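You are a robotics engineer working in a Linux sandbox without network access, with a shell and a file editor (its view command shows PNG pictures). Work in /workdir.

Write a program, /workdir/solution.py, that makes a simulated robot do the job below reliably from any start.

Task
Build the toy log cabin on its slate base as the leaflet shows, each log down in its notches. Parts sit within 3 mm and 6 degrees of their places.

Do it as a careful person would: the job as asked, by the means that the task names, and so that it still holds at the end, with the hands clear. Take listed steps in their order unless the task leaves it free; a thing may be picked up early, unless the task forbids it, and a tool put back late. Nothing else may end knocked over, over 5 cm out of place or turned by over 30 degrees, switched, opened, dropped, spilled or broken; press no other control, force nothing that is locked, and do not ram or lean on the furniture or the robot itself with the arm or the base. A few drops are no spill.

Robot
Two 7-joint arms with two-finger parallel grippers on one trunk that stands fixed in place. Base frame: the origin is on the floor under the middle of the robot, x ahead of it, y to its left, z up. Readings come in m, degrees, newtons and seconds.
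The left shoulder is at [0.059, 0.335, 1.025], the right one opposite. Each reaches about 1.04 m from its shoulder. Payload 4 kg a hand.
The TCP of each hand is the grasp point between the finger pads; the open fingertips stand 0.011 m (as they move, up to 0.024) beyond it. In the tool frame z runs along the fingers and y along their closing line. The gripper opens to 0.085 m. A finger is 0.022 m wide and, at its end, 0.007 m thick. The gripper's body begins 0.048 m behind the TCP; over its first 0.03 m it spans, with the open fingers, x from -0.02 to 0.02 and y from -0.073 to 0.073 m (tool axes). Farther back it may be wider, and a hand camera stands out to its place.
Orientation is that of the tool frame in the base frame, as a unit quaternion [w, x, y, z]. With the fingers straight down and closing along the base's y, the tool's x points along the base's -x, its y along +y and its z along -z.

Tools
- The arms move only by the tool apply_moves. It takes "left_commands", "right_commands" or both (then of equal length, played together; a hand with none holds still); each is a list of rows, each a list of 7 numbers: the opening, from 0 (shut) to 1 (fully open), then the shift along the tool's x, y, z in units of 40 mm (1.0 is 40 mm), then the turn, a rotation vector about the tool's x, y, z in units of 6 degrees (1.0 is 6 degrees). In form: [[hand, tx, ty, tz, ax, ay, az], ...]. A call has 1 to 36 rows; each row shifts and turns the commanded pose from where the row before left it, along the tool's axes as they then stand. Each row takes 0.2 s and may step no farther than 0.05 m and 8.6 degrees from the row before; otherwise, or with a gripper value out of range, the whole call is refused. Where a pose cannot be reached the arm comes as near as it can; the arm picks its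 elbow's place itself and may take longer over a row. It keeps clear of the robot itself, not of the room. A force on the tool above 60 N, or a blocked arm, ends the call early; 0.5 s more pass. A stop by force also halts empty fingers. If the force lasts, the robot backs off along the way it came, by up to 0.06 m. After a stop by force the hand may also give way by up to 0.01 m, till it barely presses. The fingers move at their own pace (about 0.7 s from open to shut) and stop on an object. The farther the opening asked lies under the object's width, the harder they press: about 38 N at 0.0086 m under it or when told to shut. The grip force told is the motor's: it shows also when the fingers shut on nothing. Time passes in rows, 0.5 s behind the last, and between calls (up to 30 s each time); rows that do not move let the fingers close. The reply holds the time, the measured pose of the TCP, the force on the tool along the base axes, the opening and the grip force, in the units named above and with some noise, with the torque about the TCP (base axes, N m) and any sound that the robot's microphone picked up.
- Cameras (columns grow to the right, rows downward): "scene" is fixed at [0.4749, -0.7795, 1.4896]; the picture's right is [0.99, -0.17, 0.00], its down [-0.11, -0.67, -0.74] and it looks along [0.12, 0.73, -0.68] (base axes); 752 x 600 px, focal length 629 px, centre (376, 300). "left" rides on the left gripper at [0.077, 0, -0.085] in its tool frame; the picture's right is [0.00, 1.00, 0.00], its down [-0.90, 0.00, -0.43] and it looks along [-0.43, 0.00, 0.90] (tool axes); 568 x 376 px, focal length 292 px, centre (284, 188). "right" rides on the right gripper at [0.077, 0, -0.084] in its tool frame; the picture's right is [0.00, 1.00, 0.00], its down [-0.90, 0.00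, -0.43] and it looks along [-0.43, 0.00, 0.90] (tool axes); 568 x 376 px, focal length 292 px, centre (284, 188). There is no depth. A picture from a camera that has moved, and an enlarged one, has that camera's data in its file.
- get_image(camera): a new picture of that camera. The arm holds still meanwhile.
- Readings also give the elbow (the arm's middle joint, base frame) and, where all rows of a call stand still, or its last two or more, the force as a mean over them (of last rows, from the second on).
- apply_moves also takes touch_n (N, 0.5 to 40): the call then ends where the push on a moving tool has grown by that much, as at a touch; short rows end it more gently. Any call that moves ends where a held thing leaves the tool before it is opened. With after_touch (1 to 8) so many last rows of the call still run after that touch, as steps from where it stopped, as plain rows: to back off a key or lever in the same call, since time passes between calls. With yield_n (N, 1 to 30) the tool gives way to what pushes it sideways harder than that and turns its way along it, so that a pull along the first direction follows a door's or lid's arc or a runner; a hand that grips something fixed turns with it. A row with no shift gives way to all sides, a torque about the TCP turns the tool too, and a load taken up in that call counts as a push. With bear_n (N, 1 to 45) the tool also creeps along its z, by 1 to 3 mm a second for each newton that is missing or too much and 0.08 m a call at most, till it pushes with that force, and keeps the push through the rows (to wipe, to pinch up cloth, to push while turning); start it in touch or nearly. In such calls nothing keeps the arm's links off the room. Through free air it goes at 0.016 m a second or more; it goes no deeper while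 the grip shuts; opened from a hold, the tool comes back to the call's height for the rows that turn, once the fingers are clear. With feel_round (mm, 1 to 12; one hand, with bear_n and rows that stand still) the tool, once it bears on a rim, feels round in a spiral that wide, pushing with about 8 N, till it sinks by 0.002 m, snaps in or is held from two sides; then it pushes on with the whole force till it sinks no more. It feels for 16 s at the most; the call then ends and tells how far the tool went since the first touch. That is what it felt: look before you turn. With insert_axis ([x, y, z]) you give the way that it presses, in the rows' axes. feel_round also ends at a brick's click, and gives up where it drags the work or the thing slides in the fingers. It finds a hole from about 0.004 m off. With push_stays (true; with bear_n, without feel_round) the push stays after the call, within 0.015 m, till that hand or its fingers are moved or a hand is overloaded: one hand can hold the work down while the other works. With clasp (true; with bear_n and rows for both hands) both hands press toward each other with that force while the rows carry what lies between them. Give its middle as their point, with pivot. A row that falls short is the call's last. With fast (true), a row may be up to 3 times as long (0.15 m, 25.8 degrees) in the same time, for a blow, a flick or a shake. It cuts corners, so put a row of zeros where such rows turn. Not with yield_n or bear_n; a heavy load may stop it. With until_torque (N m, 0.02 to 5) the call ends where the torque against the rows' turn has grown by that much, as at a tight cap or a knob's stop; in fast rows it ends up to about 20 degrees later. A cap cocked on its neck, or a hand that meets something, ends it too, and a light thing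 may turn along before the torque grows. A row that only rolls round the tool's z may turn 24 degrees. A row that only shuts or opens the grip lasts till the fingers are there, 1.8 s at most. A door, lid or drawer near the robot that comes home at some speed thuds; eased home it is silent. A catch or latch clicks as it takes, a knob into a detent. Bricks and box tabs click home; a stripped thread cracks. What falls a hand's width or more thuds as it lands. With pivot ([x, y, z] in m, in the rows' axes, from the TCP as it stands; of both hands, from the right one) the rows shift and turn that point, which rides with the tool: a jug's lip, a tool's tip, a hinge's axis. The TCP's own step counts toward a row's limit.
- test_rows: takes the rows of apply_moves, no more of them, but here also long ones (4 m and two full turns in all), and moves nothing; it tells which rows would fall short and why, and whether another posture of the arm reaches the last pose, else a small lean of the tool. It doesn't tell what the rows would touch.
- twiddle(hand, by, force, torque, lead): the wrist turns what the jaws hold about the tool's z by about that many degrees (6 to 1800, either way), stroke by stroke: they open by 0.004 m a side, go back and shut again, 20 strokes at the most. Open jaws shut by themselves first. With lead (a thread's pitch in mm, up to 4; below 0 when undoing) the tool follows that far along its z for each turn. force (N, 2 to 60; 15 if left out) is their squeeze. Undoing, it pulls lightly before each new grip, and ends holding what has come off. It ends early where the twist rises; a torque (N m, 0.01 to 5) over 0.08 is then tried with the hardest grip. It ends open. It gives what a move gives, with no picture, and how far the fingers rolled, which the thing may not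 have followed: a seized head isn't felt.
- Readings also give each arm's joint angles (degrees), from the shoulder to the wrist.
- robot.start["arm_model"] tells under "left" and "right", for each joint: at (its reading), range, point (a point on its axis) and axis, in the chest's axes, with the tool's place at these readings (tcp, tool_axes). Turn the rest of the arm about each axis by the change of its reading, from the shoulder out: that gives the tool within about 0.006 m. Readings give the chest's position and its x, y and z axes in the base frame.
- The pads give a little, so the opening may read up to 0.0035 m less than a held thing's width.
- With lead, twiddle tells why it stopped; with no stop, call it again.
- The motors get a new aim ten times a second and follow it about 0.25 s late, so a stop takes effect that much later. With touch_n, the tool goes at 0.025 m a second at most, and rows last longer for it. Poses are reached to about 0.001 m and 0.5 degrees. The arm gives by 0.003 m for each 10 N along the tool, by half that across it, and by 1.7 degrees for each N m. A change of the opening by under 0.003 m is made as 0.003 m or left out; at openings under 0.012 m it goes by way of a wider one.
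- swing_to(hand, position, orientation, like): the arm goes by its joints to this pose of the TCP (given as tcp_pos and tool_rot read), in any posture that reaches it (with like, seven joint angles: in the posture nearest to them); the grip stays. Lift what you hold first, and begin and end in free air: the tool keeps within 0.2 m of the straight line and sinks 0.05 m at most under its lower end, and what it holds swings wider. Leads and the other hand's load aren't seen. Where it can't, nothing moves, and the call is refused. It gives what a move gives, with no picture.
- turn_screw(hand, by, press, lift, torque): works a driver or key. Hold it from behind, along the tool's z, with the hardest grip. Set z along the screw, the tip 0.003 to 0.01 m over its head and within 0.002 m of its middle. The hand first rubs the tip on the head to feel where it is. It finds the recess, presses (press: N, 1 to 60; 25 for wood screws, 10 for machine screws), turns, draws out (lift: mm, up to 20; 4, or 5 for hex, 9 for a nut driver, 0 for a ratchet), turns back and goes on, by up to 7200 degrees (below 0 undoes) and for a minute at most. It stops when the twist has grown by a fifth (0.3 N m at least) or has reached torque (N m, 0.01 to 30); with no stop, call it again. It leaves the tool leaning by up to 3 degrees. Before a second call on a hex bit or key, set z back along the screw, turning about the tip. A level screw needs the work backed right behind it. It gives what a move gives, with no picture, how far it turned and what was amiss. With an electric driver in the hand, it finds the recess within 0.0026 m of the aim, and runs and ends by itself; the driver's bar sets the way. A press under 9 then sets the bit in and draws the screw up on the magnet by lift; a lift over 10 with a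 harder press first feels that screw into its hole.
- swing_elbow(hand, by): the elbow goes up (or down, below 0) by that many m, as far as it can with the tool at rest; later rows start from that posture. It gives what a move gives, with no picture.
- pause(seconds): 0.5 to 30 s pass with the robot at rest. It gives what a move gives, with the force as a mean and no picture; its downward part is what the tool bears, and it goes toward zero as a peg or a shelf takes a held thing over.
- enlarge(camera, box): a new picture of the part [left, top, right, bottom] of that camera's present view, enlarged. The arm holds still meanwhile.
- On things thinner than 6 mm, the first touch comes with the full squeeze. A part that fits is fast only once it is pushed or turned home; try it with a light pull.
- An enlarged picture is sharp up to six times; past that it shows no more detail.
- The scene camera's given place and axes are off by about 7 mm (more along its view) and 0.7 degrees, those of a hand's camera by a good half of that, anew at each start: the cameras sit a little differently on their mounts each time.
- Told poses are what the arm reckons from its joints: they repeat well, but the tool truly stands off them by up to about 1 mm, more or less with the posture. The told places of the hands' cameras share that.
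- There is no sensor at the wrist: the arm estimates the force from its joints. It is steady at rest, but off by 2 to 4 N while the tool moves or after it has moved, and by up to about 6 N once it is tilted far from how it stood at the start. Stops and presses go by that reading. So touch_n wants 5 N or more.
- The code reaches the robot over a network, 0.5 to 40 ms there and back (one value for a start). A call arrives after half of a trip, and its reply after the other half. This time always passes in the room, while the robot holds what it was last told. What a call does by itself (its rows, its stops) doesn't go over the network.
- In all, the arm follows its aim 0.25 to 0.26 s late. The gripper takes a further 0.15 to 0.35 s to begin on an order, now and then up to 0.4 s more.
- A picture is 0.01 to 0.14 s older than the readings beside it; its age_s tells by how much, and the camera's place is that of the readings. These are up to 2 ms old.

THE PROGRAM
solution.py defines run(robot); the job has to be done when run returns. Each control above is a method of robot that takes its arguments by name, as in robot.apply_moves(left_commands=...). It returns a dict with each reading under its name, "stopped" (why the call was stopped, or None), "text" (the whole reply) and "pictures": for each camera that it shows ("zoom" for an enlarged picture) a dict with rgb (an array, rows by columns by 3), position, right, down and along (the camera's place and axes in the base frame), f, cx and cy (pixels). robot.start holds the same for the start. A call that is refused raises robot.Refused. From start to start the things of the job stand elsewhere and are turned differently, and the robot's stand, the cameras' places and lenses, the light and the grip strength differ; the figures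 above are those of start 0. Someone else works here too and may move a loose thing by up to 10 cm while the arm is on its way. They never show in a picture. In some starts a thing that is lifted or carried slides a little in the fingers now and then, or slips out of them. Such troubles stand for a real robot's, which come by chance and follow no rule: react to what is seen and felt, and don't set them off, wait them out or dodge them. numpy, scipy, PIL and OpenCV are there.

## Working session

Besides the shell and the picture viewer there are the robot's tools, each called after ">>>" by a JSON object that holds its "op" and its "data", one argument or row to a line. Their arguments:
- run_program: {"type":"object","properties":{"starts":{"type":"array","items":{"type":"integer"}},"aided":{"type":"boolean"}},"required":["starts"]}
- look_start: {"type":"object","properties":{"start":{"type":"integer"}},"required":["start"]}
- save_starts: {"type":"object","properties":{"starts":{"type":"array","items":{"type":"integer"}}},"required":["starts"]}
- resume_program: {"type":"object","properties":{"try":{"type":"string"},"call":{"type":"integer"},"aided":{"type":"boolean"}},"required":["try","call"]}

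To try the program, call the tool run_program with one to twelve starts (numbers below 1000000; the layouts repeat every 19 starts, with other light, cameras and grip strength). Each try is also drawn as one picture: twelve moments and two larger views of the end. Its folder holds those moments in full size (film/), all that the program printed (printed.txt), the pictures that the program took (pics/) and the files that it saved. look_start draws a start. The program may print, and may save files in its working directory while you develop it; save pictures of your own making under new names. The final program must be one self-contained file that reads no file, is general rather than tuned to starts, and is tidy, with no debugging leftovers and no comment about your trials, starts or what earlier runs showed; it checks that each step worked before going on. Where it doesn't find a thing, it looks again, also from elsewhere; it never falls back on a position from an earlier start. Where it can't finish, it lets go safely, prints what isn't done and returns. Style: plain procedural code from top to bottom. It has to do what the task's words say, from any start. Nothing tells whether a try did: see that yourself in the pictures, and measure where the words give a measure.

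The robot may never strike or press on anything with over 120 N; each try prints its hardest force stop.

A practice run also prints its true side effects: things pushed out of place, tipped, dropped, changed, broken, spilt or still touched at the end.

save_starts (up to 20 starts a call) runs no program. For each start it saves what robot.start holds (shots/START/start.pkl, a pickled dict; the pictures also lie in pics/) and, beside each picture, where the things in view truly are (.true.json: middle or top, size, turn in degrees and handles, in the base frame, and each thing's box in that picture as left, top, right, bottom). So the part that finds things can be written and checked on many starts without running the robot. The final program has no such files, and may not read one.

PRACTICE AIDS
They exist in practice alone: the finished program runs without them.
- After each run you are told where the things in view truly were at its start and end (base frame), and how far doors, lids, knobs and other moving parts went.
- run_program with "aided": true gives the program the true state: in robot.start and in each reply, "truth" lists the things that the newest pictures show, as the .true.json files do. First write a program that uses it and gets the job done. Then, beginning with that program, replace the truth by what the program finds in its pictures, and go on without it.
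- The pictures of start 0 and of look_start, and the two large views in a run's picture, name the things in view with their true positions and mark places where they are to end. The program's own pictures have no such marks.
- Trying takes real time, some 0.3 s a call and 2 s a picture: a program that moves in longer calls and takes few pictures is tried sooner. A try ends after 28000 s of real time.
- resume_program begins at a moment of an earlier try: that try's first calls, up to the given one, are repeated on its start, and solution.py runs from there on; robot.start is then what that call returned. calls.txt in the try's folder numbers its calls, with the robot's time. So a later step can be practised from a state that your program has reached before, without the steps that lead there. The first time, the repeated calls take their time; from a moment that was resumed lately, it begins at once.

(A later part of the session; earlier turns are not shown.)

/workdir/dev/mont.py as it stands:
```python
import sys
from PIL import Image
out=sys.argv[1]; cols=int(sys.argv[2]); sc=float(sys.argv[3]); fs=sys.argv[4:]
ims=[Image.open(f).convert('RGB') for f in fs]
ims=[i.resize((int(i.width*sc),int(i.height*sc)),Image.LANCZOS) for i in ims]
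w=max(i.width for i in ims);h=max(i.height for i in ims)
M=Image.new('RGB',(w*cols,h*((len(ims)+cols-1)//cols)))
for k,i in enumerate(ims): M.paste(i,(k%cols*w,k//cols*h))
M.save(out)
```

>>> {"op": "run_program", "data": {
  "starts": [19,20,22,23,25,27,28,30,32,33,36,37]
}}

```text
start 19: the program ran to its end; ended at 573 s after 322 calls; force stops 0; side effects: none; picture: runs/020_start19/film.png
truly, at the start (base frame, m): slate base middle [0.71, 0.047, 0.754], turned -100.0 degrees; long log middle [0.753, 0.459, 0.752], turned 21.0 degrees; stub log middle [0.558, 0.169, 0.752], turned -99.0 degrees; stub log middle [0.553, 0.07, 0.752], turned -111.0 degrees; short log middle [0.552, 0.309, 0.752], turned -94.0 degrees; short log middle [0.611, 0.337, 0.752], turned -85.0 degrees; long log middle [0.745, 0.377, 0.752], turned -1.0 degrees; stub log middle [0.56, -0.013, 0.752], turned -95.0 degrees; stub log middle [0.537, -0.129, 0.752], turned -80.0 degrees; short log middle [0.543, -0.257, 0.752], turned -100.0 degrees; short log middle [0.612, -0.251, 0.752], turned -91.0 degrees; long log middle [0.77, 0.277, 0.752], turned 4.0 degrees; long log middle [0.765, 0.224, 0.752], turned -1.0 degrees; gable middle [0.741, -0.161, 0.768], turned 5.0 degrees; gable middle [0.789, -0.211, 0.768], turned -1.0 degrees; chimney middle [0.601, -0.396, 0.811], turned -11.0 degrees
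truly, at the end (base frame, m): slate base middle [0.71, 0.047, 0.754], turned -100.0 degrees; long log middle [0.668, 0.07, 0.816], turned 80.0 degrees; stub log middle [0.657, 0.007, 0.768], turned -100.0 degrees; short log middle [0.724, 0.126, 0.804], turned -10.0 degrees; short log middle [0.724, 0.126, 0.78], turned -10.0 degrees; long log middle [0.757, 0.054, 0.816], turned -100.0 degrees; stub log middle [0.657, 0.007, 0.792], turned -101.0 degrees; short log middle [0.701, -0.001, 0.804], turned 169.0 degrees; short log middle [0.702, -0.002, 0.78], turned -11.0 degrees; long log middle [0.758, 0.054, 0.792], turned -100.0 degrees; long log middle [0.757, 0.054, 0.768], turned -100.0 degrees; gable middle [0.724, 0.126, 0.844], turned -11.0 degrees; gable middle [0.702, -0.002, 0.844], turned -10.0 degrees; chimney middle [0.695, -0.039, 0.827], turned -101.0 degrees; roof panel middle [0.674, 0.069, 0.861], turned -100.0 degrees; roof panel middle [0.752, 0.055, 0.861], turned -100.0 degrees
The cabin is built, and all parts were seen in their places.

start 20: the program ran to its end; ended at 571 s after 319 calls; force stops 0; side effects: none; picture: runs/020_start20/film.png
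truly, at the start (base frame, m): slate base middle [0.718, 0.01, 0.754], turned -99.0 degrees; long log middle [0.775, 0.437, 0.752], turned -19.0 degrees; stub log middle [0.554, 0.183, 0.752], turned -94.0 degrees; stub log middle [0.561, 0.077, 0.752], turned -110.0 degrees; short log middle [0.541, 0.363, 0.752], turned -95.0 degrees; short log middle [0.607, 0.339, 0.752], turned -87.0 degrees; long log middle [0.838, 0.351, 0.752], turned -1.0 degrees; stub log middle [0.54, -0.02, 0.752], turned -86.0 degrees; stub log middle [0.529, -0.151, 0.752], turned -97.0 degrees; short log middle [0.536, -0.307, 0.752], turned -89.0 degrees; short log middle [0.599, -0.246, 0.752], turned -90.0 degrees; long log middle [0.75, 0.298, 0.752], turned -5.0 degrees; long log middle [0.754, 0.246, 0.752], turned 0.0 degrees; gable middle [0.737, -0.171, 0.768], turned -5.0 degrees; gable middle [0.727, -0.232, 0.768], turned 0.0 degrees; chimney middle [0.612, -0.394, 0.811], turned -17.0 degrees
truly, at the end (base frame, m): slate base middle [0.718, 0.01, 0.754], turned -99.0 degrees; long log middle [0.766, 0.018, 0.816], turned -99.0 degrees; stub log middle [0.686, 0.095, 0.792], turned -99.0 degrees; stub log middle [0.687, 0.095, 0.768], turned -99.0 degrees; short log middle [0.73, 0.089, 0.804], turned -9.0 degrees; short log middle [0.731, 0.088, 0.78], turned -9.0 degrees; long log middle [0.677, 0.031, 0.816], turned -98.0 degrees; stub log middle [0.666, -0.032, 0.768], turned -99.0 degrees; short log middle [0.711, -0.04, 0.804], turned -8.0 degrees; short log middle [0.711, -0.039, 0.78], turned -9.0 degrees; long log middle [0.765, 0.018, 0.792], turned -99.0 degrees; long log middle [0.765, 0.018, 0.768], turned -99.0 degrees; gable middle [0.73, 0.089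, 0.844], turned -8.0 degrees; gable middle [0.711, -0.039, 0.844], turned -8.0 degrees; chimney middle [0.705, -0.077, 0.827], turned -99.0 degrees; roof panel middle [0.682, 0.03, 0.86], turned -98.0 degrees
The cabin is built, and all parts were seen in their places.

start 22: the program ran to its end; ended at 561 s after 310 calls; force stops 0; side effects: none; picture: runs/020_start22/film.png
truly, at the start (base frame, m): slate base middle [0.704, 0.043, 0.754], turned -84.0 degrees; long log middle [0.746, 0.441, 0.752], turned 11.0 degrees; stub log middle [0.592, 0.239, 0.752], turned -109.0 degrees; stub log middle [0.548, 0.066, 0.752], turned -84.0 degrees; short log middle [0.522, 0.322, 0.752], turned -92.0 degrees; short log middle [0.595, 0.375, 0.752], turned -89.0 degrees; long log middle [0.827, 0.351, 0.752], turned -4.0 degrees; stub log middle [0.534, -0.018, 0.752], turned -96.0 degrees; stub log middle [0.552, -0.104, 0.752], turned -86.0 degrees; short log middle [0.555, -0.308, 0.752], turned -79.0 degrees; short log middle [0.626, -0.259, 0.752], turned -86.0 degrees; long log middle [0.783, 0.282, 0.752], turned -3.0 degrees; long log middle [0.743, 0.217, 0.752], turned 0.0 degrees; gable middle [0.8, -0.145, 0.768], turned -2.0 degrees; gable middle [0.814, -0.212, 0.768], turned -13.0 degrees; chimney middle [0.606, -0.454, 0.811], turned 31.0 degrees
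truly, at the end (base frame, m): slate base middle [0.704, 0.043, 0.754], turned -84.0 degrees; long log middle [0.658, 0.053, 0.816], turned -84.0 degrees; stub log middle [0.65, 0.118, 0.768], turned -83.0 degrees; stub log middle [0.65, 0.117, 0.792], turned -83.0 degrees; short log middle [0.695, 0.123, 0.78], turned -173.0 degrees; short log middle [0.695, 0.123, 0.804], turned -173.0 degrees; long log middle [0.748, 0.063, 0.816], turned -84.0 degrees; stub log middle [0.665, -0.012, 0.792], turned -83.0 degrees; stub log middle [0.665, -0.012, 0.768], turned -84.0 degrees; short log middle [0.71, -0.007, 0.804], turned 7.0 degrees; short log middle [0.71, -0.006, 0.78], turned -173.0 degrees; long log middle [0.747, 0.063, 0.792], turned -84.0 degrees; long log middle [0.747, 0.063, 0.768], turned -84.0 degrees; gable middle [0.696, 0.123, 0.844], turned 7.0 degrees; gable middle [0.71, -0.006, 0.844], turned 7.0 degrees; chimney middle [0.714, -0.043, 0.827], turned -84.0 degrees
The cabin is built, and all parts were seen in their places.

start 23: the program ran to its end; ended at 579 s after 321 calls; force stops 0; side effects: none; picture: runs/020_start23/film.png
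truly, at the start (base frame, m): slate base middle [0.703, 0.054, 0.754], turned -95.0 degrees; long log middle [0.849, 0.444, 0.752], turned 12.0 degrees; stub log middle [0.543, 0.164, 0.752], turned -79.0 degrees; stub log middle [0.537, 0.075, 0.752], turned -66.0 degrees; short log middle [0.528, 0.342, 0.752], turned -91.0 degrees; short log middle [0.589, 0.316, 0.752], turned -97.0 degrees; long log middle [0.743, 0.339, 0.752], turned 1.0 degrees; stub log middle [0.528, -0.038, 0.752], turned -81.0 degrees; stub log middle [0.557, -0.123, 0.752], turned -106.0 degrees; short log middle [0.564, -0.288, 0.752], turned -92.0 degrees; short log middle [0.615, -0.265, 0.752], turned -91.0 degrees; long log middle [0.774, 0.281, 0.752], turned 1.0 degrees; long log middle [0.769, 0.228, 0.752], turned 2.0 degrees; gable middle [0.728, -0.155, 0.768], turned 1.0 degrees; gable middle [0.753, -0.226, 0.768], turned -2.0 degrees; chimney middle [0.595, -0.423, 0.811], turned -3.0 degrees
truly, at the end (base frame, m): slate base middle [0.703, 0.054, 0.754], turned -95.0 degrees; long log middle [0.66, 0.073, 0.816], turned -95.0 degrees; stub log middle [0.666, 0.138, 0.768], turned -94.0 degrees; short log middle [0.711, 0.134, 0.804], turned -5.0 degrees; short log middle [0.711, 0.134, 0.78], turned 175.0 degrees; long log middle [0.75, 0.066, 0.816], turned -95.0 degrees; short log middle [0.7, 0.004, 0.804], turned -5.0 degrees; short log middle [0.699, 0.005, 0.78], turned -5.0 degrees; long log middle [0.75, 0.066, 0.792], turned -95.0 degrees; long log middle [0.75, 0.065, 0.768], turned -94.0 degrees; gable middle [0.71, 0.134, 0.844], turned -5.0 degrees; gable middle [0.699, 0.004, 0.844], turned -5.0 degrees; chimney middle [0.697, -0.033, 0.827], turned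 -95.0 degrees; roof panel middle [0.744, 0.066, 0.861], turned -95.0 degrees; roof panel middle [0.665, 0.073, 0.861], turned -95.0 degrees
The cabin is built, and all parts were seen in their places.

start 25: the program ran to its end; ended at 622 s after 339 calls; force stops 0; side effects: none; picture: runs/020_start25/film.png
truly, at the start (base frame, m): slate base middle [0.717, 0.035, 0.754], turned -101.0 degrees; long log middle [0.734, 0.455, 0.752], turned -4.0 degrees; stub log middle [0.559, 0.196, 0.752], turned -76.0 degrees; stub log middle [0.539, 0.069, 0.752], turned -86.0 degrees; short log middle [0.557, 0.338, 0.752], turned -87.0 degrees; short log middle [0.629, 0.311, 0.752], turned -84.0 degrees; long log middle [0.807, 0.339, 0.752], turned -2.0 degrees; stub log middle [0.551, -0.018, 0.752], turned -66.0 degrees; stub log middle [0.551, -0.118, 0.752], turned -82.0 degrees; short log middle [0.55, -0.258, 0.752], turned -79.0 degrees; short log middle [0.615, -0.265, 0.752], turned -91.0 degrees; long log middle [0.785, 0.281, 0.752], turned -2.0 degrees; long log middle [0.78, 0.227, 0.752], turned -3.0 degrees; gable middle [0.717, -0.154, 0.768], turned 3.0 degrees; gable middle [0.754, -0.202, 0.768], turned 1.0 degrees; chimney middle [0.576, -0.39, 0.811], turned 4.0 degrees
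truly, at the end (base frame, m): slate base middle [0.717, 0.035, 0.754], turned -101.0 degrees; long log middle [0.676, 0.059, 0.816], turned -101.0 degrees; short log middle [0.733, 0.114, 0.804], turned -11.0 degrees; short log middle [0.732, 0.113, 0.78], turned -11.0 degrees; long log middle [0.764, 0.041, 0.816], turned -101.0 degrees; stub log middle [0.663, -0.005, 0.768], turned -102.0 degrees; stub log middle [0.663, -0.005, 0.792], turned -101.0 degrees; short log middle [0.707, -0.013, 0.78], turned -11.0 degrees; short log middle [0.707, -0.014, 0.804], turned -11.0 degrees; long log middle [0.764, 0.041, 0.792], turned -101.0 degrees; long log middle [0.764, 0.041, 0.768], turned -101.0 degrees; gable middle [0.733, 0.113, 0.844], turned -11.0 degrees; gable middle [0.706, -0.014, 0.844], turned -12.0 degrees; chimney middle [0.7, -0.051, 0.827], turned -102.0 degrees; roof panel middle [0.758, 0.042, 0.861], turned -102.0 degrees; roof panel middle [0.681, 0.057, 0.861], turned -102.0 degrees
The cabin is built, and all parts were seen in their places.

start 27: the program ran to its end; ended at 646 s after 358 calls; force stops 0; side effects: none; picture: runs/020_start27/film.png
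truly, at the start (base frame, m): slate base middle [0.721, 0.052, 0.754], turned -96.0 degrees; long log middle [0.75, 0.452, 0.752], turned -16.0 degrees; stub log middle [0.552, 0.182, 0.752], turned -100.0 degrees; stub log middle [0.563, 0.062, 0.752], turned -74.0 degrees; short log middle [0.548, 0.316, 0.752], turned -92.0 degrees; short log middle [0.609, 0.308, 0.752], turned -91.0 degrees; long log middle [0.844, 0.355, 0.752], turned -8.0 degrees; stub log middle [0.572, -0.032, 0.752], turned -97.0 degrees; stub log middle [0.542, -0.114, 0.752], turned -96.0 degrees; short log middle [0.564, -0.261, 0.752], turned -87.0 degrees; short log middle [0.615, -0.265, 0.752], turned -91.0 degrees; long log middle [0.78, 0.294, 0.752], turned -1.0 degrees; long log middle [0.743, 0.223, 0.752], turned 0.0 degrees; gable middle [0.763, -0.147, 0.768], turned 11.0 degrees; gable middle [0.728, -0.218, 0.768], turned 7.0 degrees; chimney middle [0.57, -0.424, 0.811], turned 18.0 degrees
truly, at the end (base frame, m): slate base middle [0.721, 0.052, 0.754], turned -96.0 degrees; long log middle [0.677, 0.072, 0.816], turned -96.0 degrees; stub log middle [0.671, 0.008, 0.768], turned -96.0 degrees; short log middle [0.729, 0.131, 0.804], turned -6.0 degrees; short log middle [0.73, 0.132, 0.78], turned -6.0 degrees; long log middle [0.767, 0.062, 0.816], turned -96.0 degrees; stub log middle [0.671, 0.008, 0.792], turned -96.0 degrees; short log middle [0.715, 0.003, 0.804], turned -6.0 degrees; short log middle [0.716, 0.002, 0.78], turned -6.0 degrees; long log middle [0.767, 0.062, 0.792], turned -96.0 degrees; long log middle [0.767, 0.062, 0.768], turned -96.0 degrees; gable middle [0.716, 0.003, 0.844], turned -7.0 degrees; gable middle [0.729, 0.132, 0.844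], turned -6.0 degrees; chimney middle [0.712, -0.035, 0.827], turned -96.0 degrees; roof panel middle [0.683, 0.071, 0.861], turned -96.0 degrees; roof panel middle [0.762, 0.063, 0.861], turned -96.0 degrees
The cabin is built, and all parts were seen in their places.

start 28: the program ran to its end; ended at 704 s after 384 calls; force stops 0; side effects: none; picture: runs/020_start28/film.png
truly, at the start (base frame, m): slate base middle [0.703, 0.011, 0.754], turned -94.0 degrees; long log middle [0.798, 0.438, 0.752], turned -14.0 degrees; stub log middle [0.529, 0.17, 0.752], turned -92.0 degrees; stub log middle [0.551, 0.06, 0.752], turned -92.0 degrees; short log middle [0.54, 0.314, 0.752], turned -95.0 degrees; short log middle [0.609, 0.263, 0.752], turned -90.0 degrees; long log middle [0.747, 0.362, 0.752], turned -3.0 degrees; stub log middle [0.553, -0.035, 0.752], turned -92.0 degrees; stub log middle [0.562, -0.119, 0.752], turned -91.0 degrees; short log middle [0.535, -0.256, 0.752], turned -96.0 degrees; short log middle [0.616, -0.262, 0.752], turned -82.0 degrees; long log middle [0.785, 0.296, 0.752], turned 5.0 degrees; long log middle [0.759, 0.2, 0.752], turned -5.0 degrees; gable middle [0.753, -0.163, 0.768], turned -2.0 degrees; gable middle [0.737, -0.222, 0.768], turned -4.0 degrees; chimney middle [0.607, -0.409, 0.811], turned 22.0 degrees
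truly, at the end (base frame, m): slate base middle [0.703, 0.011, 0.754], turned -94.0 degrees; long log middle [0.659, 0.029, 0.816], turned -94.0 degrees; stub log middle [0.654, -0.035, 0.768], turned -95.0 degrees; short log middle [0.709, 0.091, 0.804], turned 176.0 degrees; short log middle [0.709, 0.091, 0.78], turned -4.0 degrees; long log middle [0.749, 0.022, 0.816], turned -94.0 degrees; stub log middle [0.655, -0.035, 0.792], turned -94.0 degrees; short log middle [0.699, -0.039, 0.804], turned 176.0 degrees; short log middle [0.699, -0.039, 0.78], turned -4.0 degrees; long log middle [0.749, 0.022, 0.792], turned -95.0 degrees; long log middle [0.749, 0.023, 0.768], turned -95.0 degrees; gable middle [0.709, 0.09, 0.844], turned -5.0 degrees; gable middle [0.699, -0.039, 0.844], turned -5.0 degrees; chimney middle [0.696, -0.077, 0.827], turned -94.0 degrees; roof panel middle [0.664, 0.029, 0.86], turned -95.0 degrees; roof panel middle [0.743, 0.023, 0.861], turned -95.0 degrees
The cabin is built, and all parts were seen in their places.

start 30: the program ran to its end; ended at 565 s after 307 calls; force stops 0; side effects: none; picture: runs/020_start30/film.png
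truly, at the start (base frame, m): slate base middle [0.748, 0.04, 0.754], turned -85.0 degrees; long log middle [0.756, 0.422, 0.752], turned -11.0 degrees; stub log middle [0.527, 0.185, 0.752], turned -88.0 degrees; stub log middle [0.532, 0.063, 0.752], turned -97.0 degrees; short log middle [0.551, 0.377, 0.752], turned -99.0 degrees; short log middle [0.612, 0.332, 0.752], turned -92.0 degrees; long log middle [0.754, 0.346, 0.752], turned -4.0 degrees; stub log middle [0.533, -0.026, 0.752], turned -95.0 degrees; stub log middle [0.53, -0.132, 0.752], turned -93.0 degrees; short log middle [0.551, -0.264, 0.752], turned -104.0 degrees; short log middle [0.616, -0.262, 0.752], turned -93.0 degrees; long log middle [0.757, 0.283, 0.752], turned -2.0 degrees; long log middle [0.752, 0.227, 0.752], turned 6.0 degrees; gable middle [0.755, -0.158, 0.768], turned 5.0 degrees; gable middle [0.735, -0.235, 0.768], turned 0.0 degrees; chimney middle [0.585, -0.399, 0.811], turned 30.0 degrees
truly, at the end (base frame, m): slate base middle [0.748, 0.04, 0.754], turned -85.0 degrees; long log middle [0.701, 0.05, 0.816], turned -85.0 degrees; stub log middle [0.696, 0.115, 0.768], turned -85.0 degrees; short log middle [0.741, 0.12, 0.804], turned -175.0 degrees; short log middle [0.74, 0.119, 0.78], turned -175.0 degrees; long log middle [0.791, 0.059, 0.816], turned -84.0 degrees; stub log middle [0.708, -0.014, 0.768], turned -84.0 degrees; stub log middle [0.708, -0.014, 0.792], turned -85.0 degrees; short log middle [0.753, -0.01, 0.78], turned -175.0 degrees; short log middle [0.753, -0.01, 0.804], turned 5.0 degrees; long log middle [0.791, 0.059, 0.792], turned -84.0 degrees; long log middle [0.792, 0.059, 0.768], turned -84.0 degrees; gable middle [0.74, 0.119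, 0.844], turned 5.0 degrees; gable middle [0.752, -0.01, 0.844], turned 5.0 degrees; chimney middle [0.757, -0.048, 0.827], turned -85.0 degrees; roof panel middle [0.786, 0.058, 0.861], turned -85.0 degrees
The cabin is built, and all parts were seen in their places.

start 32: the program ran to its end; ended at 580 s after 315 calls; force stops 0; side effects: none; picture: runs/020_start32/film.png
truly, at the start (base frame, m): slate base middle [0.701, 0.048, 0.754], turned -94.0 degrees; long log middle [0.853, 0.428, 0.752], turned 4.0 degrees; stub log middle [0.54, 0.161, 0.752], turned -82.0 degrees; stub log middle [0.532, 0.072, 0.752], turned -95.0 degrees; short log middle [0.546, 0.326, 0.752], turned -101.0 degrees; short log middle [0.616, 0.358, 0.752], turned -94.0 degrees; long log middle [0.79, 0.34, 0.752], turned -2.0 degrees; stub log middle [0.567, -0.018, 0.752], turned -94.0 degrees; stub log middle [0.56, -0.167, 0.752], turned -90.0 degrees; short log middle [0.53, -0.31, 0.752], turned -88.0 degrees; short log middle [0.62, -0.253, 0.752], turned -85.0 degrees; long log middle [0.762, 0.279, 0.752], turned 4.0 degrees; long log middle [0.777, 0.22, 0.752], turned -2.0 degrees; gable middle [0.776, -0.151, 0.768], turned 3.0 degrees; gable middle [0.775, -0.229, 0.768], turned 6.0 degrees; chimney middle [0.603, -0.417, 0.811], turned -34.0 degrees
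truly, at the end (base frame, m): slate base middle [0.701, 0.048, 0.754], turned -94.0 degrees; long log middle [0.657, 0.066, 0.816], turned -93.0 degrees; short log middle [0.706, 0.128, 0.78], turned 177.0 degrees; short log middle [0.706, 0.128, 0.804], turned 176.0 degrees; long log middle [0.747, 0.06, 0.816], turned -94.0 degrees; stub log middle [0.653, 0.001, 0.768], turned -94.0 degrees; stub log middle [0.654, 0.001, 0.792], turned -94.0 degrees; short log middle [0.698, -0.002, 0.804], turned -4.0 degrees; short log middle [0.698, -0.002, 0.78], turned -3.0 degrees; long log middle [0.747, 0.061, 0.792], turned -94.0 degrees; long log middle [0.747, 0.06, 0.768], turned -94.0 degrees; gable middle [0.707, 0.128, 0.844], turned -4.0 degrees; gable middle [0.698, -0.001, 0.844], turned -4.0 degrees; chimney middle [0.696, -0.04, 0.827], turned -94.0 degrees; roof panel middle [0.663, 0.066, 0.861], turned -94.0 degrees; roof panel middle [0.742, 0.061, 0.861], turned -94.0 degrees
The cabin is built, and all parts were seen in their places.

start 33: the program ran to its end; ended at 484 s after 230 calls; force stops 0; side effects: none; picture: runs/020_start33/film.png
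truly, at the start (base frame, m): slate base middle [0.703, 0.057, 0.754], turned -89.0 degrees; long log middle [0.808, 0.428, 0.752], turned -17.0 degrees; stub log middle [0.538, 0.2, 0.752], turned -91.0 degrees; stub log middle [0.532, 0.103, 0.752], turned -98.0 degrees; short log middle [0.534, 0.365, 0.752], turned -85.0 degrees; short log middle [0.589, 0.32, 0.752], turned -88.0 degrees; long log middle [0.779, 0.35, 0.752], turned -4.0 degrees; stub log middle [0.557, 0.001, 0.752], turned -102.0 degrees; stub log middle [0.573, -0.085, 0.752], turned -98.0 degrees; short log middle [0.537, -0.259, 0.752], turned -81.0 degrees; short log middle [0.617, -0.287, 0.752], turned -72.0 degrees; long log middle [0.749, 0.286, 0.752], turned -9.0 degrees; long log middle [0.765, 0.224, 0.752], turned -1.0 degrees; gable middle [0.702, -0.131, 0.768], turned 17.0 degrees; gable middle [0.761, -0.204, 0.768], turned -5.0 degrees; chimney middle [0.532, -0.419, 0.811], turned 4.0 degrees
truly, at the end (base frame, m): slate base middle [0.703, 0.057, 0.754], turned -89.0 degrees; long log middle [0.808, 0.428, 0.752], turned -17.0 degrees; stub log middle [0.658, 0.136, 0.768], turned -89.0 degrees; stub log middle [0.532, 0.103, 0.752], turned -98.0 degrees; short log middle [0.534, 0.365, 0.752], turned -85.0 degrees; short log middle [0.589, 0.32, 0.752], turned -88.0 degrees; long log middle [0.779, 0.35, 0.752], turned -4.0 degrees; stub log middle [0.557, 0.001, 0.752], turned -102.0 degrees; stub log middle [0.573, -0.085, 0.752], turned -98.0 degrees; short log middle [0.537, -0.259, 0.752], turned -81.0 degrees; short log middle [0.617, -0.287, 0.752], turned -72.0 degrees; long log middle [0.749, 0.286, 0.752], turned -9.0 degrees; long log middle [0.748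, 0.072, 0.768], turned -90.0 degrees; gable middle [0.702, -0.131, 0.768], turned 17.0 degrees; gable middle [0.761, -0.204, 0.768], turned -5.0 degrees; chimney middle [0.532, -0.419, 0.811], turned 4.0 degrees
Not built in: lower right stub log, lower left short log, lower right short log, upper back long log, upper left stub log, upper right stub log, upper left short log, upper right short log, top back long log, top front long log, left gable, right gable, stone chimney, back roof, front roof

start 36: the program ran to its end; ended at 569 s after 317 calls; force stops 0; side effects: none; picture: runs/020_start36/film.png
truly, at the start (base frame, m): slate base middle [0.732, 0.035, 0.754], turned -78.0 degrees; long log middle [0.713, 0.461, 0.752], turned 14.0 degrees; stub log middle [0.548, 0.176, 0.752], turned -108.0 degrees; stub log middle [0.574, 0.089, 0.752], turned -98.0 degrees; short log middle [0.537, 0.336, 0.752], turned -89.0 degrees; short log middle [0.618, 0.323, 0.752], turned -94.0 degrees; long log middle [0.756, 0.344, 0.752], turned 5.0 degrees; stub log middle [0.568, -0.019, 0.752], turned -102.0 degrees; stub log middle [0.555, -0.106, 0.752], turned -84.0 degrees; short log middle [0.54, -0.256, 0.752], turned -82.0 degrees; short log middle [0.619, -0.236, 0.752], turned -88.0 degrees; long log middle [0.767, 0.275, 0.752], turned 2.0 degrees; long log middle [0.753, 0.221, 0.752], turned -4.0 degrees; gable middle [0.762, -0.165, 0.768], turned -7.0 degrees; gable middle [0.733, -0.23, 0.768], turned 2.0 degrees; chimney middle [0.534, -0.401, 0.811], turned -1.0 degrees
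truly, at the end (base frame, m): slate base middle [0.732, 0.035, 0.754], turned -78.0 degrees; long log middle [0.685, 0.04, 0.816], turned -78.0 degrees; stub log middle [0.672, 0.103, 0.792], turned -78.0 degrees; stub log middle [0.672, 0.103, 0.768], turned -78.0 degrees; short log middle [0.716, 0.113, 0.804], turned -168.0 degrees; short log middle [0.716, 0.113, 0.78], turned -168.0 degrees; long log middle [0.773, 0.059, 0.816], turned -78.0 degrees; stub log middle [0.699, -0.023, 0.792], turned -78.0 degrees; stub log middle [0.698, -0.023, 0.768], turned -78.0 degrees; short log middle [0.743, -0.014, 0.78], turned -168.0 degrees; short log middle [0.742, -0.014, 0.804], turned -168.0 degrees; long log middle [0.773, 0.059, 0.792], turned -78.0 degrees; long log middle [0.773, 0.058, 0.768], turned -78.0 degrees; gable middle [0.716, 0.114, 0.844], turned 12.0 degrees; gable middle [0.742, -0.015, 0.844], turned 12.0 degrees; chimney middle [0.751, -0.051, 0.827], turned -78.0 degrees
The cabin is built, and all parts were seen in their places.

start 37: the program ran to its end; ended at 562 s after 309 calls; force stops 0; side effects: none; picture: runs/020_start37/film.png
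truly, at the start (base frame, m): slate base middle [0.718, 0.055, 0.754], turned -91.0 degrees; long log middle [0.763, 0.447, 0.752], turned 26.0 degrees; stub log middle [0.577, 0.184, 0.752], turned -103.0 degrees; stub log middle [0.54, 0.093, 0.752], turned -106.0 degrees; short log middle [0.546, 0.338, 0.752], turned -85.0 degrees; short log middle [0.627, 0.321, 0.752], turned -87.0 degrees; long log middle [0.792, 0.359, 0.752], turned 0.0 degrees; stub log middle [0.562, -0.007, 0.752], turned -62.0 degrees; stub log middle [0.641, -0.147, 0.752], turned -99.0 degrees; short log middle [0.532, -0.272, 0.752], turned -86.0 degrees; short log middle [0.619, -0.286, 0.752], turned -84.0 degrees; long log middle [0.827, 0.294, 0.752], turned -4.0 degrees; long log middle [0.778, 0.235, 0.752], turned 2.0 degrees; gable middle [0.778, -0.137, 0.768], turned -6.0 degrees; gable middle [0.741, -0.221, 0.768], turned -6.0 degrees; chimney middle [0.612, -0.428, 0.811], turned -28.0 degrees
truly, at the end (base frame, m): slate base middle [0.718, 0.055, 0.754], turned -91.0 degrees; long log middle [0.673, 0.071, 0.816], turned 89.0 degrees; short log middle [0.719, 0.135, 0.804], turned -1.0 degrees; short log middle [0.719, 0.135, 0.78], turned 0.0 degrees; long log middle [0.763, 0.07, 0.792], turned -91.0 degrees; stub log middle [0.672, 0.006, 0.792], turned -91.0 degrees; stub log middle [0.672, 0.006, 0.768], turned -90.0 degrees; short log middle [0.718, 0.006, 0.804], turned -1.0 degrees; short log middle [0.718, 0.006, 0.78], turned -1.0 degrees; long log middle [0.764, 0.069, 0.816], turned -91.0 degrees; long log middle [0.763, 0.07, 0.768], turned -90.0 degrees; gable middle [0.719, 0.136, 0.844], turned -1.0 degrees; gable middle [0.717, 0.005, 0.844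], turned -1.0 degrees; chimney middle [0.718, -0.031, 0.827], turned -91.0 degrees; roof panel middle [0.758, 0.07, 0.861], turned -91.0 degrees; roof panel middle [0.679, 0.071, 0.861], turned -91.0 degrees
The cabin is built, and all parts were seen in their places.
```

```bash
cd /workdir; dev/brief.sh $(ls runs | grep ^020) | grep -v 'END cpu' | cut -c1-170; python3 dev/t25.py $(ls runs | grep ^020) | grep -v ^check;  grep -h SKIP runs/020*/notes.txt | head -5
```

```text
== 020_start19
== 020_start20
452 PLAN stone chimney right 1.7 [6.
     467 load 2 0.93 0.89 tool [-0.6 0.0 0.1 -0.0 -0.0 -0.1] grip [-0.1 0.6 -6.8 0.4 0.1 -0.1] #63
== 020_start22
== 020_start23
== 020_start25
225 PLAN upper left stub log left
     231 pre 0.01 tool [-0.4 -0.1 -0.1 0.0 -0.0 0.0] part [0.8 0.9 0.0 -0.0 -0.0 0.5] #26
     280 survey {} 0.74
== 020_start27
64 PLAN lower back long log left
      79 pre 0.34 tool [0.1 -0.4 -0.4 0.0 0.0 -0.0] part [1.3 -3.9 -0.0 -0.0 0.0 -0.6] #1
     129 survey {} 0.7408
== 020_start28
330 PLAN top back long log left
     346 stopped stopped in row 7 (left hand): the held thing left the tool; the commanded pose is now the measured one
     346 LOST 0.0
     396 survey {} 0.7397
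507 PLAN stone chimney right 2.0 [6.
     521 stopped stopped in row 8 (right hand): the held thing left the tool; the commanded pose is now the measured one
     521 LOST 0.0
     574 survey {} 0.74
== 020_start30
== 020_start32
== 020_start33

      97 STRAY chimney [0.14 0.11 0.11 0.12 0.12 0.13 0.18] 0.27 [698.5 -31.1 756.5 1.4 -1.8 -89.5] #1
     114 STRAY chimney [0.1  0.2  0.09 0.1  0.13 0.2  0.2 ] 0.11 [744.2 -661.4 741.2 69.4 70.7 -69.6] #2
     226 survey {} 0.7398
     288 survey {} 0.7399
     348 survey {} 0.74
     408 survey {} 0.7399
     468 survey {} 0.7399
== 020_start36
== 020_start37
long 45 slid 1 seated [0.38, 0.47] steps [37  7  1] final mean [0.  0.2 0.1] rms [0.33, 0.39, 0.16] max 1.0
short 44 slid 0 seated [0.56, 0.42] steps [30 13  1] final mean [ 0.1 -0.   0.1] rms [0.31, 0.39, 0.15] max 1.1
stub 45 slid 0 seated [0.42, 0.4] steps [37  5  3] final mean [0.1 0.3 0.1] rms [0.31, 0.45, 0.14] max 1.0
gable 22 slid 1 seated [0.55, 0.37] steps [16  6] final mean [0.1 0.1 0. ] rms [0.36, 0.35, 0.11] max 0.8
chimney 11 slid 0 seated [0.92, 0.95] steps [3 5 3] final mean [ 0.   0.1 -0. ] rms [0.39, 0.3, 0.05] max 0.9
back roof 11 slid 0 seated [2.0, 0.24] steps [11] final mean [-0.  -0.   0.3] rms [0.22, 0.21, 0.35] max 0.7
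front roof 11 slid 0 seated [1.61, 0.56] steps [11] final mean [ 0.2 -0.   0.2] rms [0.3, 0.47, 0.23] max 1.3
```

```bash
cd /workdir && head -c 3000 runs/020_start33/notes.txt | cut -c1-200 | grep -v 'detect.*log' | head -40; grep -c . runs/020_start33/notes.txt; grep PLAN runs/020_start33/notes.txt | cut -c1-160;  python3 dev/mont.py dev/m.png 4 0.8 $(ls runs/020_start33/pics/*right.png | sed -n 2,9p)
```

```text
   0 ~detect base [0.91 0.42] 
   0 ~detect roof [0.91] 
   0 ~detect roof [0.92] 
   0 ~detect gable [0.89] 
   0 ~detect gable [0.86] 
   0 ~detect chimney [0.75 0.37 0.52 0.39] 
   0 ~detect chimney [0.41 0.3  0.23 0.3 ] 
   0 ~detect chimney [0.29 0.24 0.27 0.2 ] 
   0 ~detect chimney [0.28 0.37 0.41 0.4 ] 
   0 ~detect chimney [0.15 0.2  0.24 0.26] 
   0 ~detect chimney [0.28 0.28 0.25 0.24] 
   0 ~detect chimney [0.13 0.13 0.13 0.11] 
   0 ~detect chimney [0.77 0.34 0.52 0.41] 
   0 ~detect chimney [0.18 0.29 0.39 0.3 ] 
   0 ~detect chimney [0.3  0.26 0.28 0.19] 
   0 ~detect chimney [0.27 0.38 0.41 0.4 ] 
   0 ~detect chimney [0.15 0.2  0.24 0.23] 
   0 ~detect chimney [0.28 0.28 0.25 0.24] 
   0 ~detect chimney [0.1  0.12 0.1  0.12] 
   0 survey {'chimney': 1} 0.7397 
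   0 leaflet [937.1 -97.3 739.7 0.0 0.0 2.0] [703.4 70.5 755.7 -0.0 -0.0 -89.4] 
   0 mounts [-3.1 3.6 -1.3 0.0 0.1 -0.4] [0.3 1.2 -1.1 -0.2 0.7 0.6] 
  97 STRAY chimney [0.14 0.11 0.11 0.12 0.12 0.13 0.18] 0.27 [698.5 -31.1 756.5 1.4 -1.8 -89.5] #1
 114 STRAY chimney [0.1  0.2  0.09 0.1  0.13 0.2  0.2 ] 0.11 [744.2 -661.4 741.2 69.4 70.7 -69.6] #2
 114 ~STATE lower back long log call 40
 114 PLAN lower back long log left 2.5 [4.7 4.9 6. ] [ 0.76  0.22  0.77 20.   -0.36 -1.04] [  0.75   0.08   0.79   0.21 -20.   -89.39]  
 125 pre 0.94 tool [0.0 0.2 0.3 -0.1 0.0 0.0] part [-0.0 0.1 -0.1 -0.0 -0.0 -0.1] #3
 130 grip 0.0267 [-2.1, 0.7, 0.4] [-0.4 -0.2 0.1 -0.0 -0.1 -0.2] 
 135 load 1 0.90 0.96 tool [0.5 -0.7 0.4 -0.1 -0.0 -0.1] grip [0.3 0.1 0.0 1.6 -0.1 0.1] #4
 136 ready [0.1 0.  9.8] [3.2, 78.4, -50.8, 27.1, 30.8, 77.7, 68.0] 
 138 touch [ 0.3  0.3 -0.6] [0.3, -2.9, 3.0] 
 138 held [0.3 0.3 -0.6 0.0 -0.2 0.1] [0.4, -2.2, 0.7] 
 138 seated 0.91 [0.2 0.1 -0.1 0.1 0.0 -0.1] [0.4, -2.2, 0.7] #5
 142 seat lower back long log [0.2 0.2 0.1 0.1 0.1 -0.1] worst 0.09 
 142 confirm 0.94 #6
 142 ~STATE lower left stub log call 55
 142 PLAN lower left stub log left 0.5 [6.  4.9 6. ] [ 0.54  0.2   0.76 10.   -0.2  -1.14] [ 0.66  0.13  0.78 10.    0.11  0.61]  
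 148 pre 0.98 tool [-0.3 0.2 0.5 0.0 0.0 -0.0] part [-0.0 -0.0 0.0 -0.0 0.0 -0.0] #7
 153 grip 0.0641 [0.6, -1.2, 0.2] [-0.1 0.2 0.2 -0.0 -0.1 -0.1] 
 156 load 1 0.88 0.96 tool [-0.3 0.3 0.4 0.0 -0.0 -0.0] grip [-0.0 0.5 -1.4 -0.4 -0.0 -0.1] #8
121
 114 PLAN lower back long log left 2.5 [4.7 4.9 6. ] [ 0.76  0.22  0.77 20.   -0.36 -1.04] [  0.75   0.08   0.79   0.21 -20.   -89.39]  
 142 PLAN lower left stub log left 0.5 [6.  4.9 6. ] [ 0.54  0.2   0.76 10.   -0.2  -1.14] [ 0.66  0.13  0.78 10.    0.11  0.61]  
 164 PLAN lower right stub log right 0.7 [6.  3.8 6. ] [  0.55   0.     0.76  19.57  -4.12 -11.88] [ 0.65  0.    0.78 20.    0.21  0.61]  
 226 PLAN lower right stub log right 0.7 [6.  3.8 6. ] [  0.55   0.     0.76  19.57  -4.1  -11.83] [ 0.66  0.01  0.78 20.    0.23  0.65]  
 288 PLAN lower right stub log right 0.7 [6.  3.8 6. ] [  0.55   0.     0.76  19.58  -4.05 -11.7 ] [ 0.66  0.01  0.78 20.    0.22  0.64]  
 348 PLAN lower right stub log right 0.7 [6.  3.8 6. ] [  0.55   0.     0.76  19.57  -4.1  -11.84] [ 0.66  0.01  0.78 20.    0.22  0.64]  
 408 PLAN lower right stub log right 0.7 [6.  3.8 6. ] [  0.55   0.     0.76  19.58  -4.09 -11.79] [ 0.66  0.01  0.78 20.    0.22  0.63]  
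 468 PLAN lower right stub log right 0.7 [6.  3.8 6. ] [  0.55   0.     0.76  19.58  -4.06 -11.71] [ 0.66  0.01  0.78 20.    0.23  0.65]  
```

View /workdir/dev/m.png

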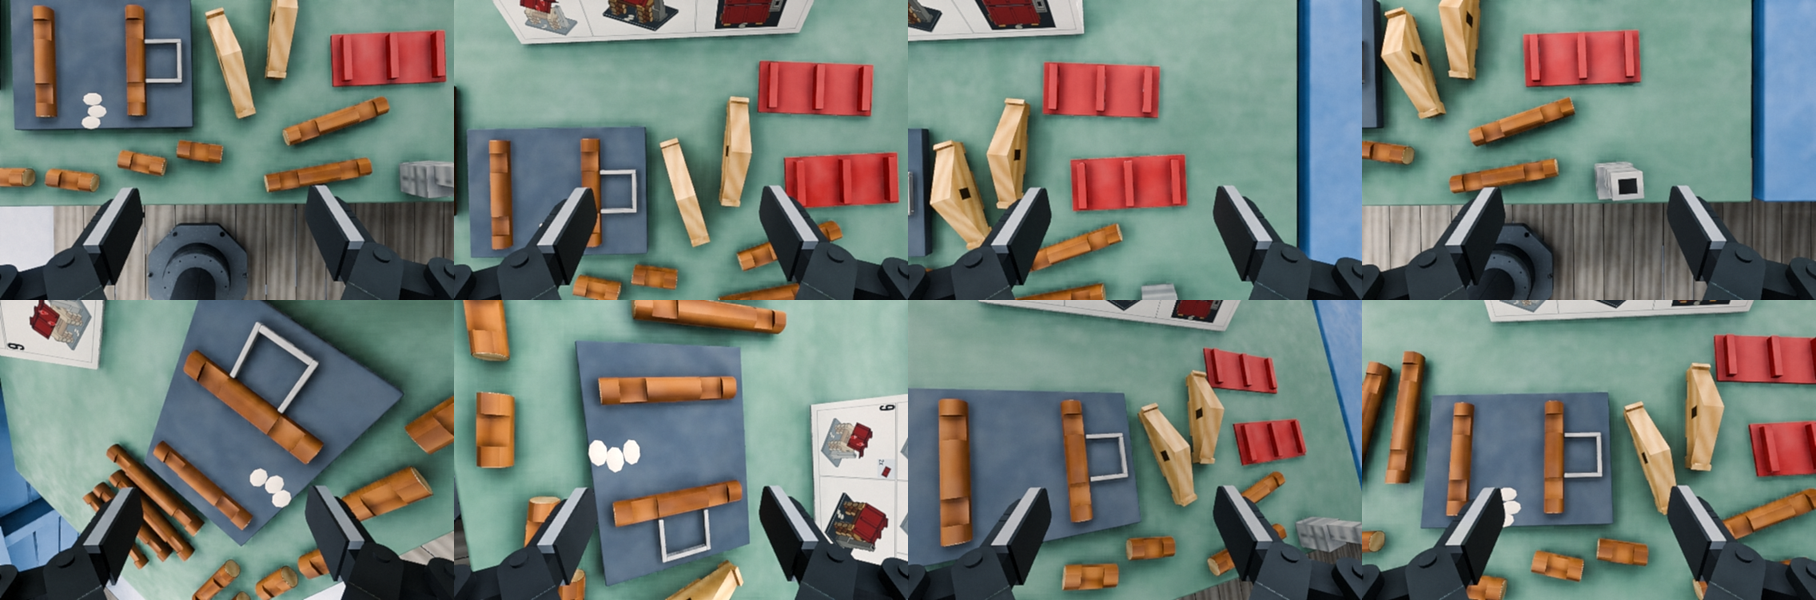

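```bash
cd /workdir && awk '$1>=160 && $1<=245' runs/020_start33/notes.txt | grep -v detect | cut -c1-200; sed -n 66,80p runs/020_start33/calls.txt | cut -c1-220; grep -h short runs/020*/notes.txt runs/019*/notes.txt | grep -E '^ *[0-9]+ short' | wc -l; grep -E '^ *[0-9]+ short' runs/020*/notes.txt runs/019*/notes.txt | grep -v start33 | cut -c1-160
```

```text
 160 held [-0.3 0.1 -0.9 -0.3 -0.1 -0.2] [-0.3, -1.6, 0.6] 
 160 seated 0.78 [-0.2 -0.2 -0.3 -0.0 -0.1 -0.1] [-0.3, -1.6, 0.6] #9
 164 seat lower left stub log [0.2 0.5 0.0 0.0 0.0 0.4] worst 0.16 
 164 confirm 0.96 #10
 164 ~STATE lower right stub log call 69
 164 PLAN lower right stub log right 0.7 [6.  3.8 6. ] [  0.55   0.     0.76  19.57  -4.12 -11.88] [ 0.65  0.    0.78 20.    0.21  0.61]  
 170 short [53.7 401.5 -209.0 4.2 -4.9 -10.3] [-5.5, 0.4, 6.0, 111.6, 175.5, -53.3, -167.2] 
 172 short [51.6 380.4 -197.5 4.5 -4.8 -9.8] [31.8, 0.7, 40.4, 113.8, 175.3, -50.7, -170.3] 
 176 short [4.7 25.2 -12.3 0.1 -0.6 -0.3] [81.4, 87.4, 106.6, 96.5, 93.0, -86.8, -175.6] 
 179 short [2.3 5.2 -1.8 0.4 -0.4 -0.3] [73.8, 70.7, 119.0, 100.9, 101.4, -92.9, -145.5] 
 220 short [83.0 101.7 -121.8 -6.3 1.1 -22.6] [63.7, 69.2, 111.0, 103.2, 93.6, -96.2, -175.2] 
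 220 short [82.8 101.7 -121.7 -6.2 1.0 -22.6] [63.7, 69.2, 111.0, 103.3, 93.6, -96.1, -175.2] 
 221 short [82.9 101.7 -121.7 -6.3 1.1 -22.6] [63.7, 69.2, 111.0, 103.2, 93.6, -96.1, -175.2] 
 226 ~check lower back long log [0.3 0.1 0.2 0.2 -0.1 -0.2] 0.93 745 
 226 ~check lower left stub log [-0.3 -0.6 -0.0 -0.1 0.1 0.4] 0.92 406 
 226 survey {} 0.7398 
 226 ~STATE lower right stub log call 102
 226 PLAN lower right stub log right 0.7 [6.  3.8 6. ] [  0.55   0.     0.76  19.57  -4.1  -11.83] [ 0.66  0.01  0.78 20.    0.23  0.65]  
 238 short [8.4 -3.2 -8.6 1.4 -0.1 -4.8] [81.0, 87.8, 106.3, 92.2, 91.5, -86.3, -175.0] 
 238 short [7.4 -3.2 -8.9 1.4 -0.2 -4.9] [81.4, 86.5, 104.6, 92.3, 92.8, -84.7, -174.9] 
 239 short [7.6 -3.4 -8.9 1.4 -0.2 -4.9] [81.4, 86.5, 104.7, 92.3, 92.7, -84.7, -174.9] 
66 159.6 s get_image
67 161.4 s apply_moves
68 163.8 s apply_moves
69 163.8 s get_image
70 167.8 s apply_moves
71 170.1 s apply_moves
72 172.4 s apply_moves
73 176.1 s apply_moves
74 179.1 s apply_moves
75 180.2 s apply_moves
76 180.2 s get_image
77 183.1 s apply_moves
78 183.1 s get_image
79 186.1 s apply_moves
80 186.1 s get_image
79
runs/020_start19/notes.txt: 344 short [-1.8 0.2 2.5 0.3 0.1 0.3] [-13.3, 0.2, 5.2, 112.1, -6.2, 53.7, 21.3] 
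runs/020_start19/notes.txt: 427 short [-2.1 0.6 2.1 0.2 -0.1 0.0] [19.4, 53.0, 17.5, 66.9, -14.9, 42.4, -2.8] 
runs/020_start19/notes.txt: 454 short [-0.2 -1.8 2.7 0.2 0.3 0.3] [-17.0, 39.0, -5.1, 72.9, -7.7, 69.1, 94.6] 
runs/020_start19/notes.txt: 499 short [3.1 -0.1 -0.4 0.3 -0.1 0.3] [55.7, 55.4, 43.7, 47.7, -18.4, 64.9, -40.0] 
runs/020_start19/notes.txt: 515 short [-2.2 -0.2 2.1 0.3 -0.3 0.5] [11.7, 46.0, 23.9, 85.8, -28.2, 38.9, 20.1] 
runs/020_start19/notes.txt: 555 short [-2.0 -0.4 2.7 0.5 -0.4 0.1] [18.2, -0.4, 36.8, 112.6, -5.9, 54.1, 21.5] 
runs/020_start20/notes.txt: 570 short [-3.2 0.9 0.7 -0.4 -0.1 -0.5] [-11.4, -0.1, 7.0, 112.2, -6.1, 54.0, 20.9] 
runs/020_start23/notes.txt: 293 short [-3.1 -0.6 0.4 -0.0 0.2 0.3] [-30.2, 0.2, -12.1, 111.9, -5.7, 53.6, 20.6] 
runs/020_start25/notes.txt: 426 short [-1.5 -0.1 2.7 -0.3 0.1 -0.2] [-18.5, 49.0, -7.8, 80.0, -1.3, 32.2, 19.3] 
runs/020_start25/notes.txt: 604 short [-3.6 -2.6 -1.2 -0.1 -0.2 0.6] [-89.4, 28.3, -100.2, 110.4, 34.1, 62.9, -21.8] 
runs/020_start27/notes.txt: 346 short [-2.6 -0.3 2.7 0.5 -0.3 0.5] [-73.9, 3.4, -57.2, 110.5, -2.4, 53.7, 17.8] 
runs/020_start27/notes.txt: 410 short [-1.6 0.1 3.2 0.5 0.1 0.5] [-59.2, 2.0, -41.4, 111.0, -4.7, 53.5, 20.0] 
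runs/020_start27/notes.txt: 480 short [3.6 0.2 -1.3 0.4 -0.4 0.4] [51.8, 60.9, 17.1, 48.1, 20.2, 47.9, -63.9] 
runs/020_start27/notes.txt: 497 short [-2.5 -0.4 2.5 0.4 -0.3 0.2] [10.6, 51.2, -9.1, 70.1, 12.7, 39.8, -12.8] 
runs/020_start27/notes.txt: 523 short [-0.2 -1.7 4.5 -0.2 0.8 0.1] [-36.4, 45.7, -40.6, 70.7, 18.3, 76.3, 106.7] 
runs/020_start27/notes.txt: 535 short [1.8 0.2 -2.6 0.7 -0.3 0.3] [23.1, 53.8, -3.7, 44.9, 8.1, 72.1, -33.6] 
runs/020_start27/notes.txt: 559 short [-4.0 -1.1 1.3 -0.0 -0.1 0.5] [-20.5, 67.5, -28.3, 75.3, 26.5, -8.7, 8.9] 
runs/020_start27/notes.txt: 571 short [3.9 0.8 -3.8 0.4 0.0 0.5] [43.8, 51.1, 10.4, 47.9, 11.4, 61.8, -49.2] 
runs/020_start27/notes.txt: 588 short [-3.3 -1.5 4.0 0.8 -0.2 0.3] [-14.2, 47.0, -9.9, 81.4, 4.3, 37.9, 12.1] 
runs/020_start27/notes.txt: 599 short [5.1 0.2 -2.7 0.2 -0.5 0.8] [70.6, 43.6, 34.4, 80.6, 18.1, 36.2, -69.1] 
runs/020_start27/notes.txt: 628 short [-2.8 -0.8 3.0 0.6 -0.2 0.2] [-23.8, 0.6, -5.4, 111.8, -6.3, 53.8, 21.4] 
runs/020_start28/notes.txt: 567 short [1.3 1.3 2.4 -0.1 0.5 -0.4] [7.5, 39.5, -27.8, 86.2, 29.9, 30.9, -107.1] 
runs/020_start28/notes.txt: 587 short [0.1 -0.7 -3.4 -0.2 -0.5 0.1] [-40.7, 59.3, -73.7, 67.1, 46.8, 85.1, 69.8] 
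runs/020_start28/notes.txt: 630 short [0.0 -1.0 2.9 -0.8 0.2 0.2] [24.3, 52.8, -35.2, 48.1, 42.5, 76.4, -56.7] 
runs/020_start28/notes.txt: 648 short [0.5 0.6 -4.1 -0.7 -0.3 0.2] [-29.7, 53.4, -42.7, 81.0, 45.1, 46.9, -20.4] 
runs/020_start28/notes.txt: 659 short [-2.2 -1.5 2.7 -0.7 0.1 -0.4] [37.5, 38.8, -22.1, 89.7, 70.5, 53.0, -102.7] 
runs/020_start28/notes.txt: 687 short [-0.9 -1.3 -3.1 -0.6 0.1 -0.1] [-92.0, 21.6, -95.7, 109.9, 26.3, 59.0, -12.4] 
runs/020_start32/notes.txt: 461 short [-1.2 -2.9 0.1 -0.2 0.3 0.1] [-44.3, 47.1, -56.1, 77.7, 31.5, 67.8, 46.1] 
runs/020_start32/notes.txt: 521 short [-3.3 -0.7 0.2 -0.0 0.3 0.3] [-16.1, 47.6, -17.8, 81.8, 18.1, 38.0, -5.1] 
runs/020_start32/notes.txt: 562 short [-4.3 -1.5 0.9 0.1 0.3 0.2] [-44.3, 0.4, -26.1, 111.9, -5.7, 53.4, 20.7] 
runs/020_start36/notes.txt: 430 short [-2.4 -0.8 1.6 0.4 -0.2 0.2] [7.0, 45.5, -5.1, 82.1, 11.2, 33.4, -16.7] 
runs/020_start36/notes.txt: 497 short [2.8 0.3 -1.0 0.3 -0.3 0.5] [33.2, 46.2, -2.3, 58.1, 14.2, 52.0, -29.9] 
runs/020_start36/notes.txt: 515 short [-2.4 -0.7 2.0 0.1 -0.3 0.3] [-6.3, 45.4, -6.7, 83.9, 8.1, 36.4, -6.6] 
runs/020_start36/notes.txt: 525 short [3.0 0.1 -0.6 0.1 -0.1 0.3] [60.2, 33.8, 28.2, 98.0, 16.7, 14.0, -45.0] 
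runs/019_start10/notes.txt: 205 short [-2.8 -2.1 -0.4 -0.1 0.1 0.2] [-30.4, 0.2, -12.8, 111.6, -5.3, 53.9, 20.0] 
runs/019_start10/notes.txt: 286 short [-3.3 -2.1 -1.0 -0.1 0.1 0.6] [-39.3, 0.3, -21.4, 111.5, -5.5, 54.0, 20.0] 
runs/019_start10/notes.txt: 345 short [-2.4 -2.1 -1.0 0.1 -0.2 0.4] [-7.5, -0.3, 10.3, 112.0, -5.5, 54.3, 20.2] 
runs/019_start2/notes.txt: 582 short [-2.9 -0.6 -0.7 0.0 -0.0 0.4] [-22.3, 48.1, -27.2, 84.1, 28.1, 39.1, -10.8] 
runs/019_start2/notes.txt: 620 short [-2.5 -1.5 -1.2 -0.0 -0.3 0.2] [-65.5, 1.8, -48.3, 110.4, -3.6, 54.3, 18.9] 
runs/019_start5/notes.txt: 181 short [-2.3 2.6 0.0 0.1 0.3 -0.2] [-7.6, -0.6, 10.0, 112.5, -5.4, 53.5, 20.1] 
runs/019_start5/notes.txt: 262 short [-2.4 2.0 -0.3 0.0 0.1 -0.3] [-0.3, -0.6, 17.4, 112.4, -5.2, 53.9, 19.9] 
runs/019_start5/notes.txt: 353 short [-1.0 -1.7 -2.5 -0.4 -0.5 0.2] [-38.5, 0.7, -21.2, 110.6, -4.6, 54.9, 19.3] 
runs/019_start5/notes.txt: 621 short [-1.1 -1.5 -3.5 -0.4 -0.2 0.2] [8.1, -1.0, 25.5, 112.0, -4.5, 54.7, 19.3] 
runs/019_start7/notes.txt: 455 short [-2.9 0.7 0.1 0.1 -0.1 -0.5] [-19.1, 53.5, -13.7, 70.5, 6.7, 38.3, 15.9] 
runs/019_start7/notes.txt: 641 short [-2.3 2.3 -0.8 0.1 -0.2 -0.6] [-52.0, 1.1, -34.6, 110.8, -4.6, 54.3, 19.2] 
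```

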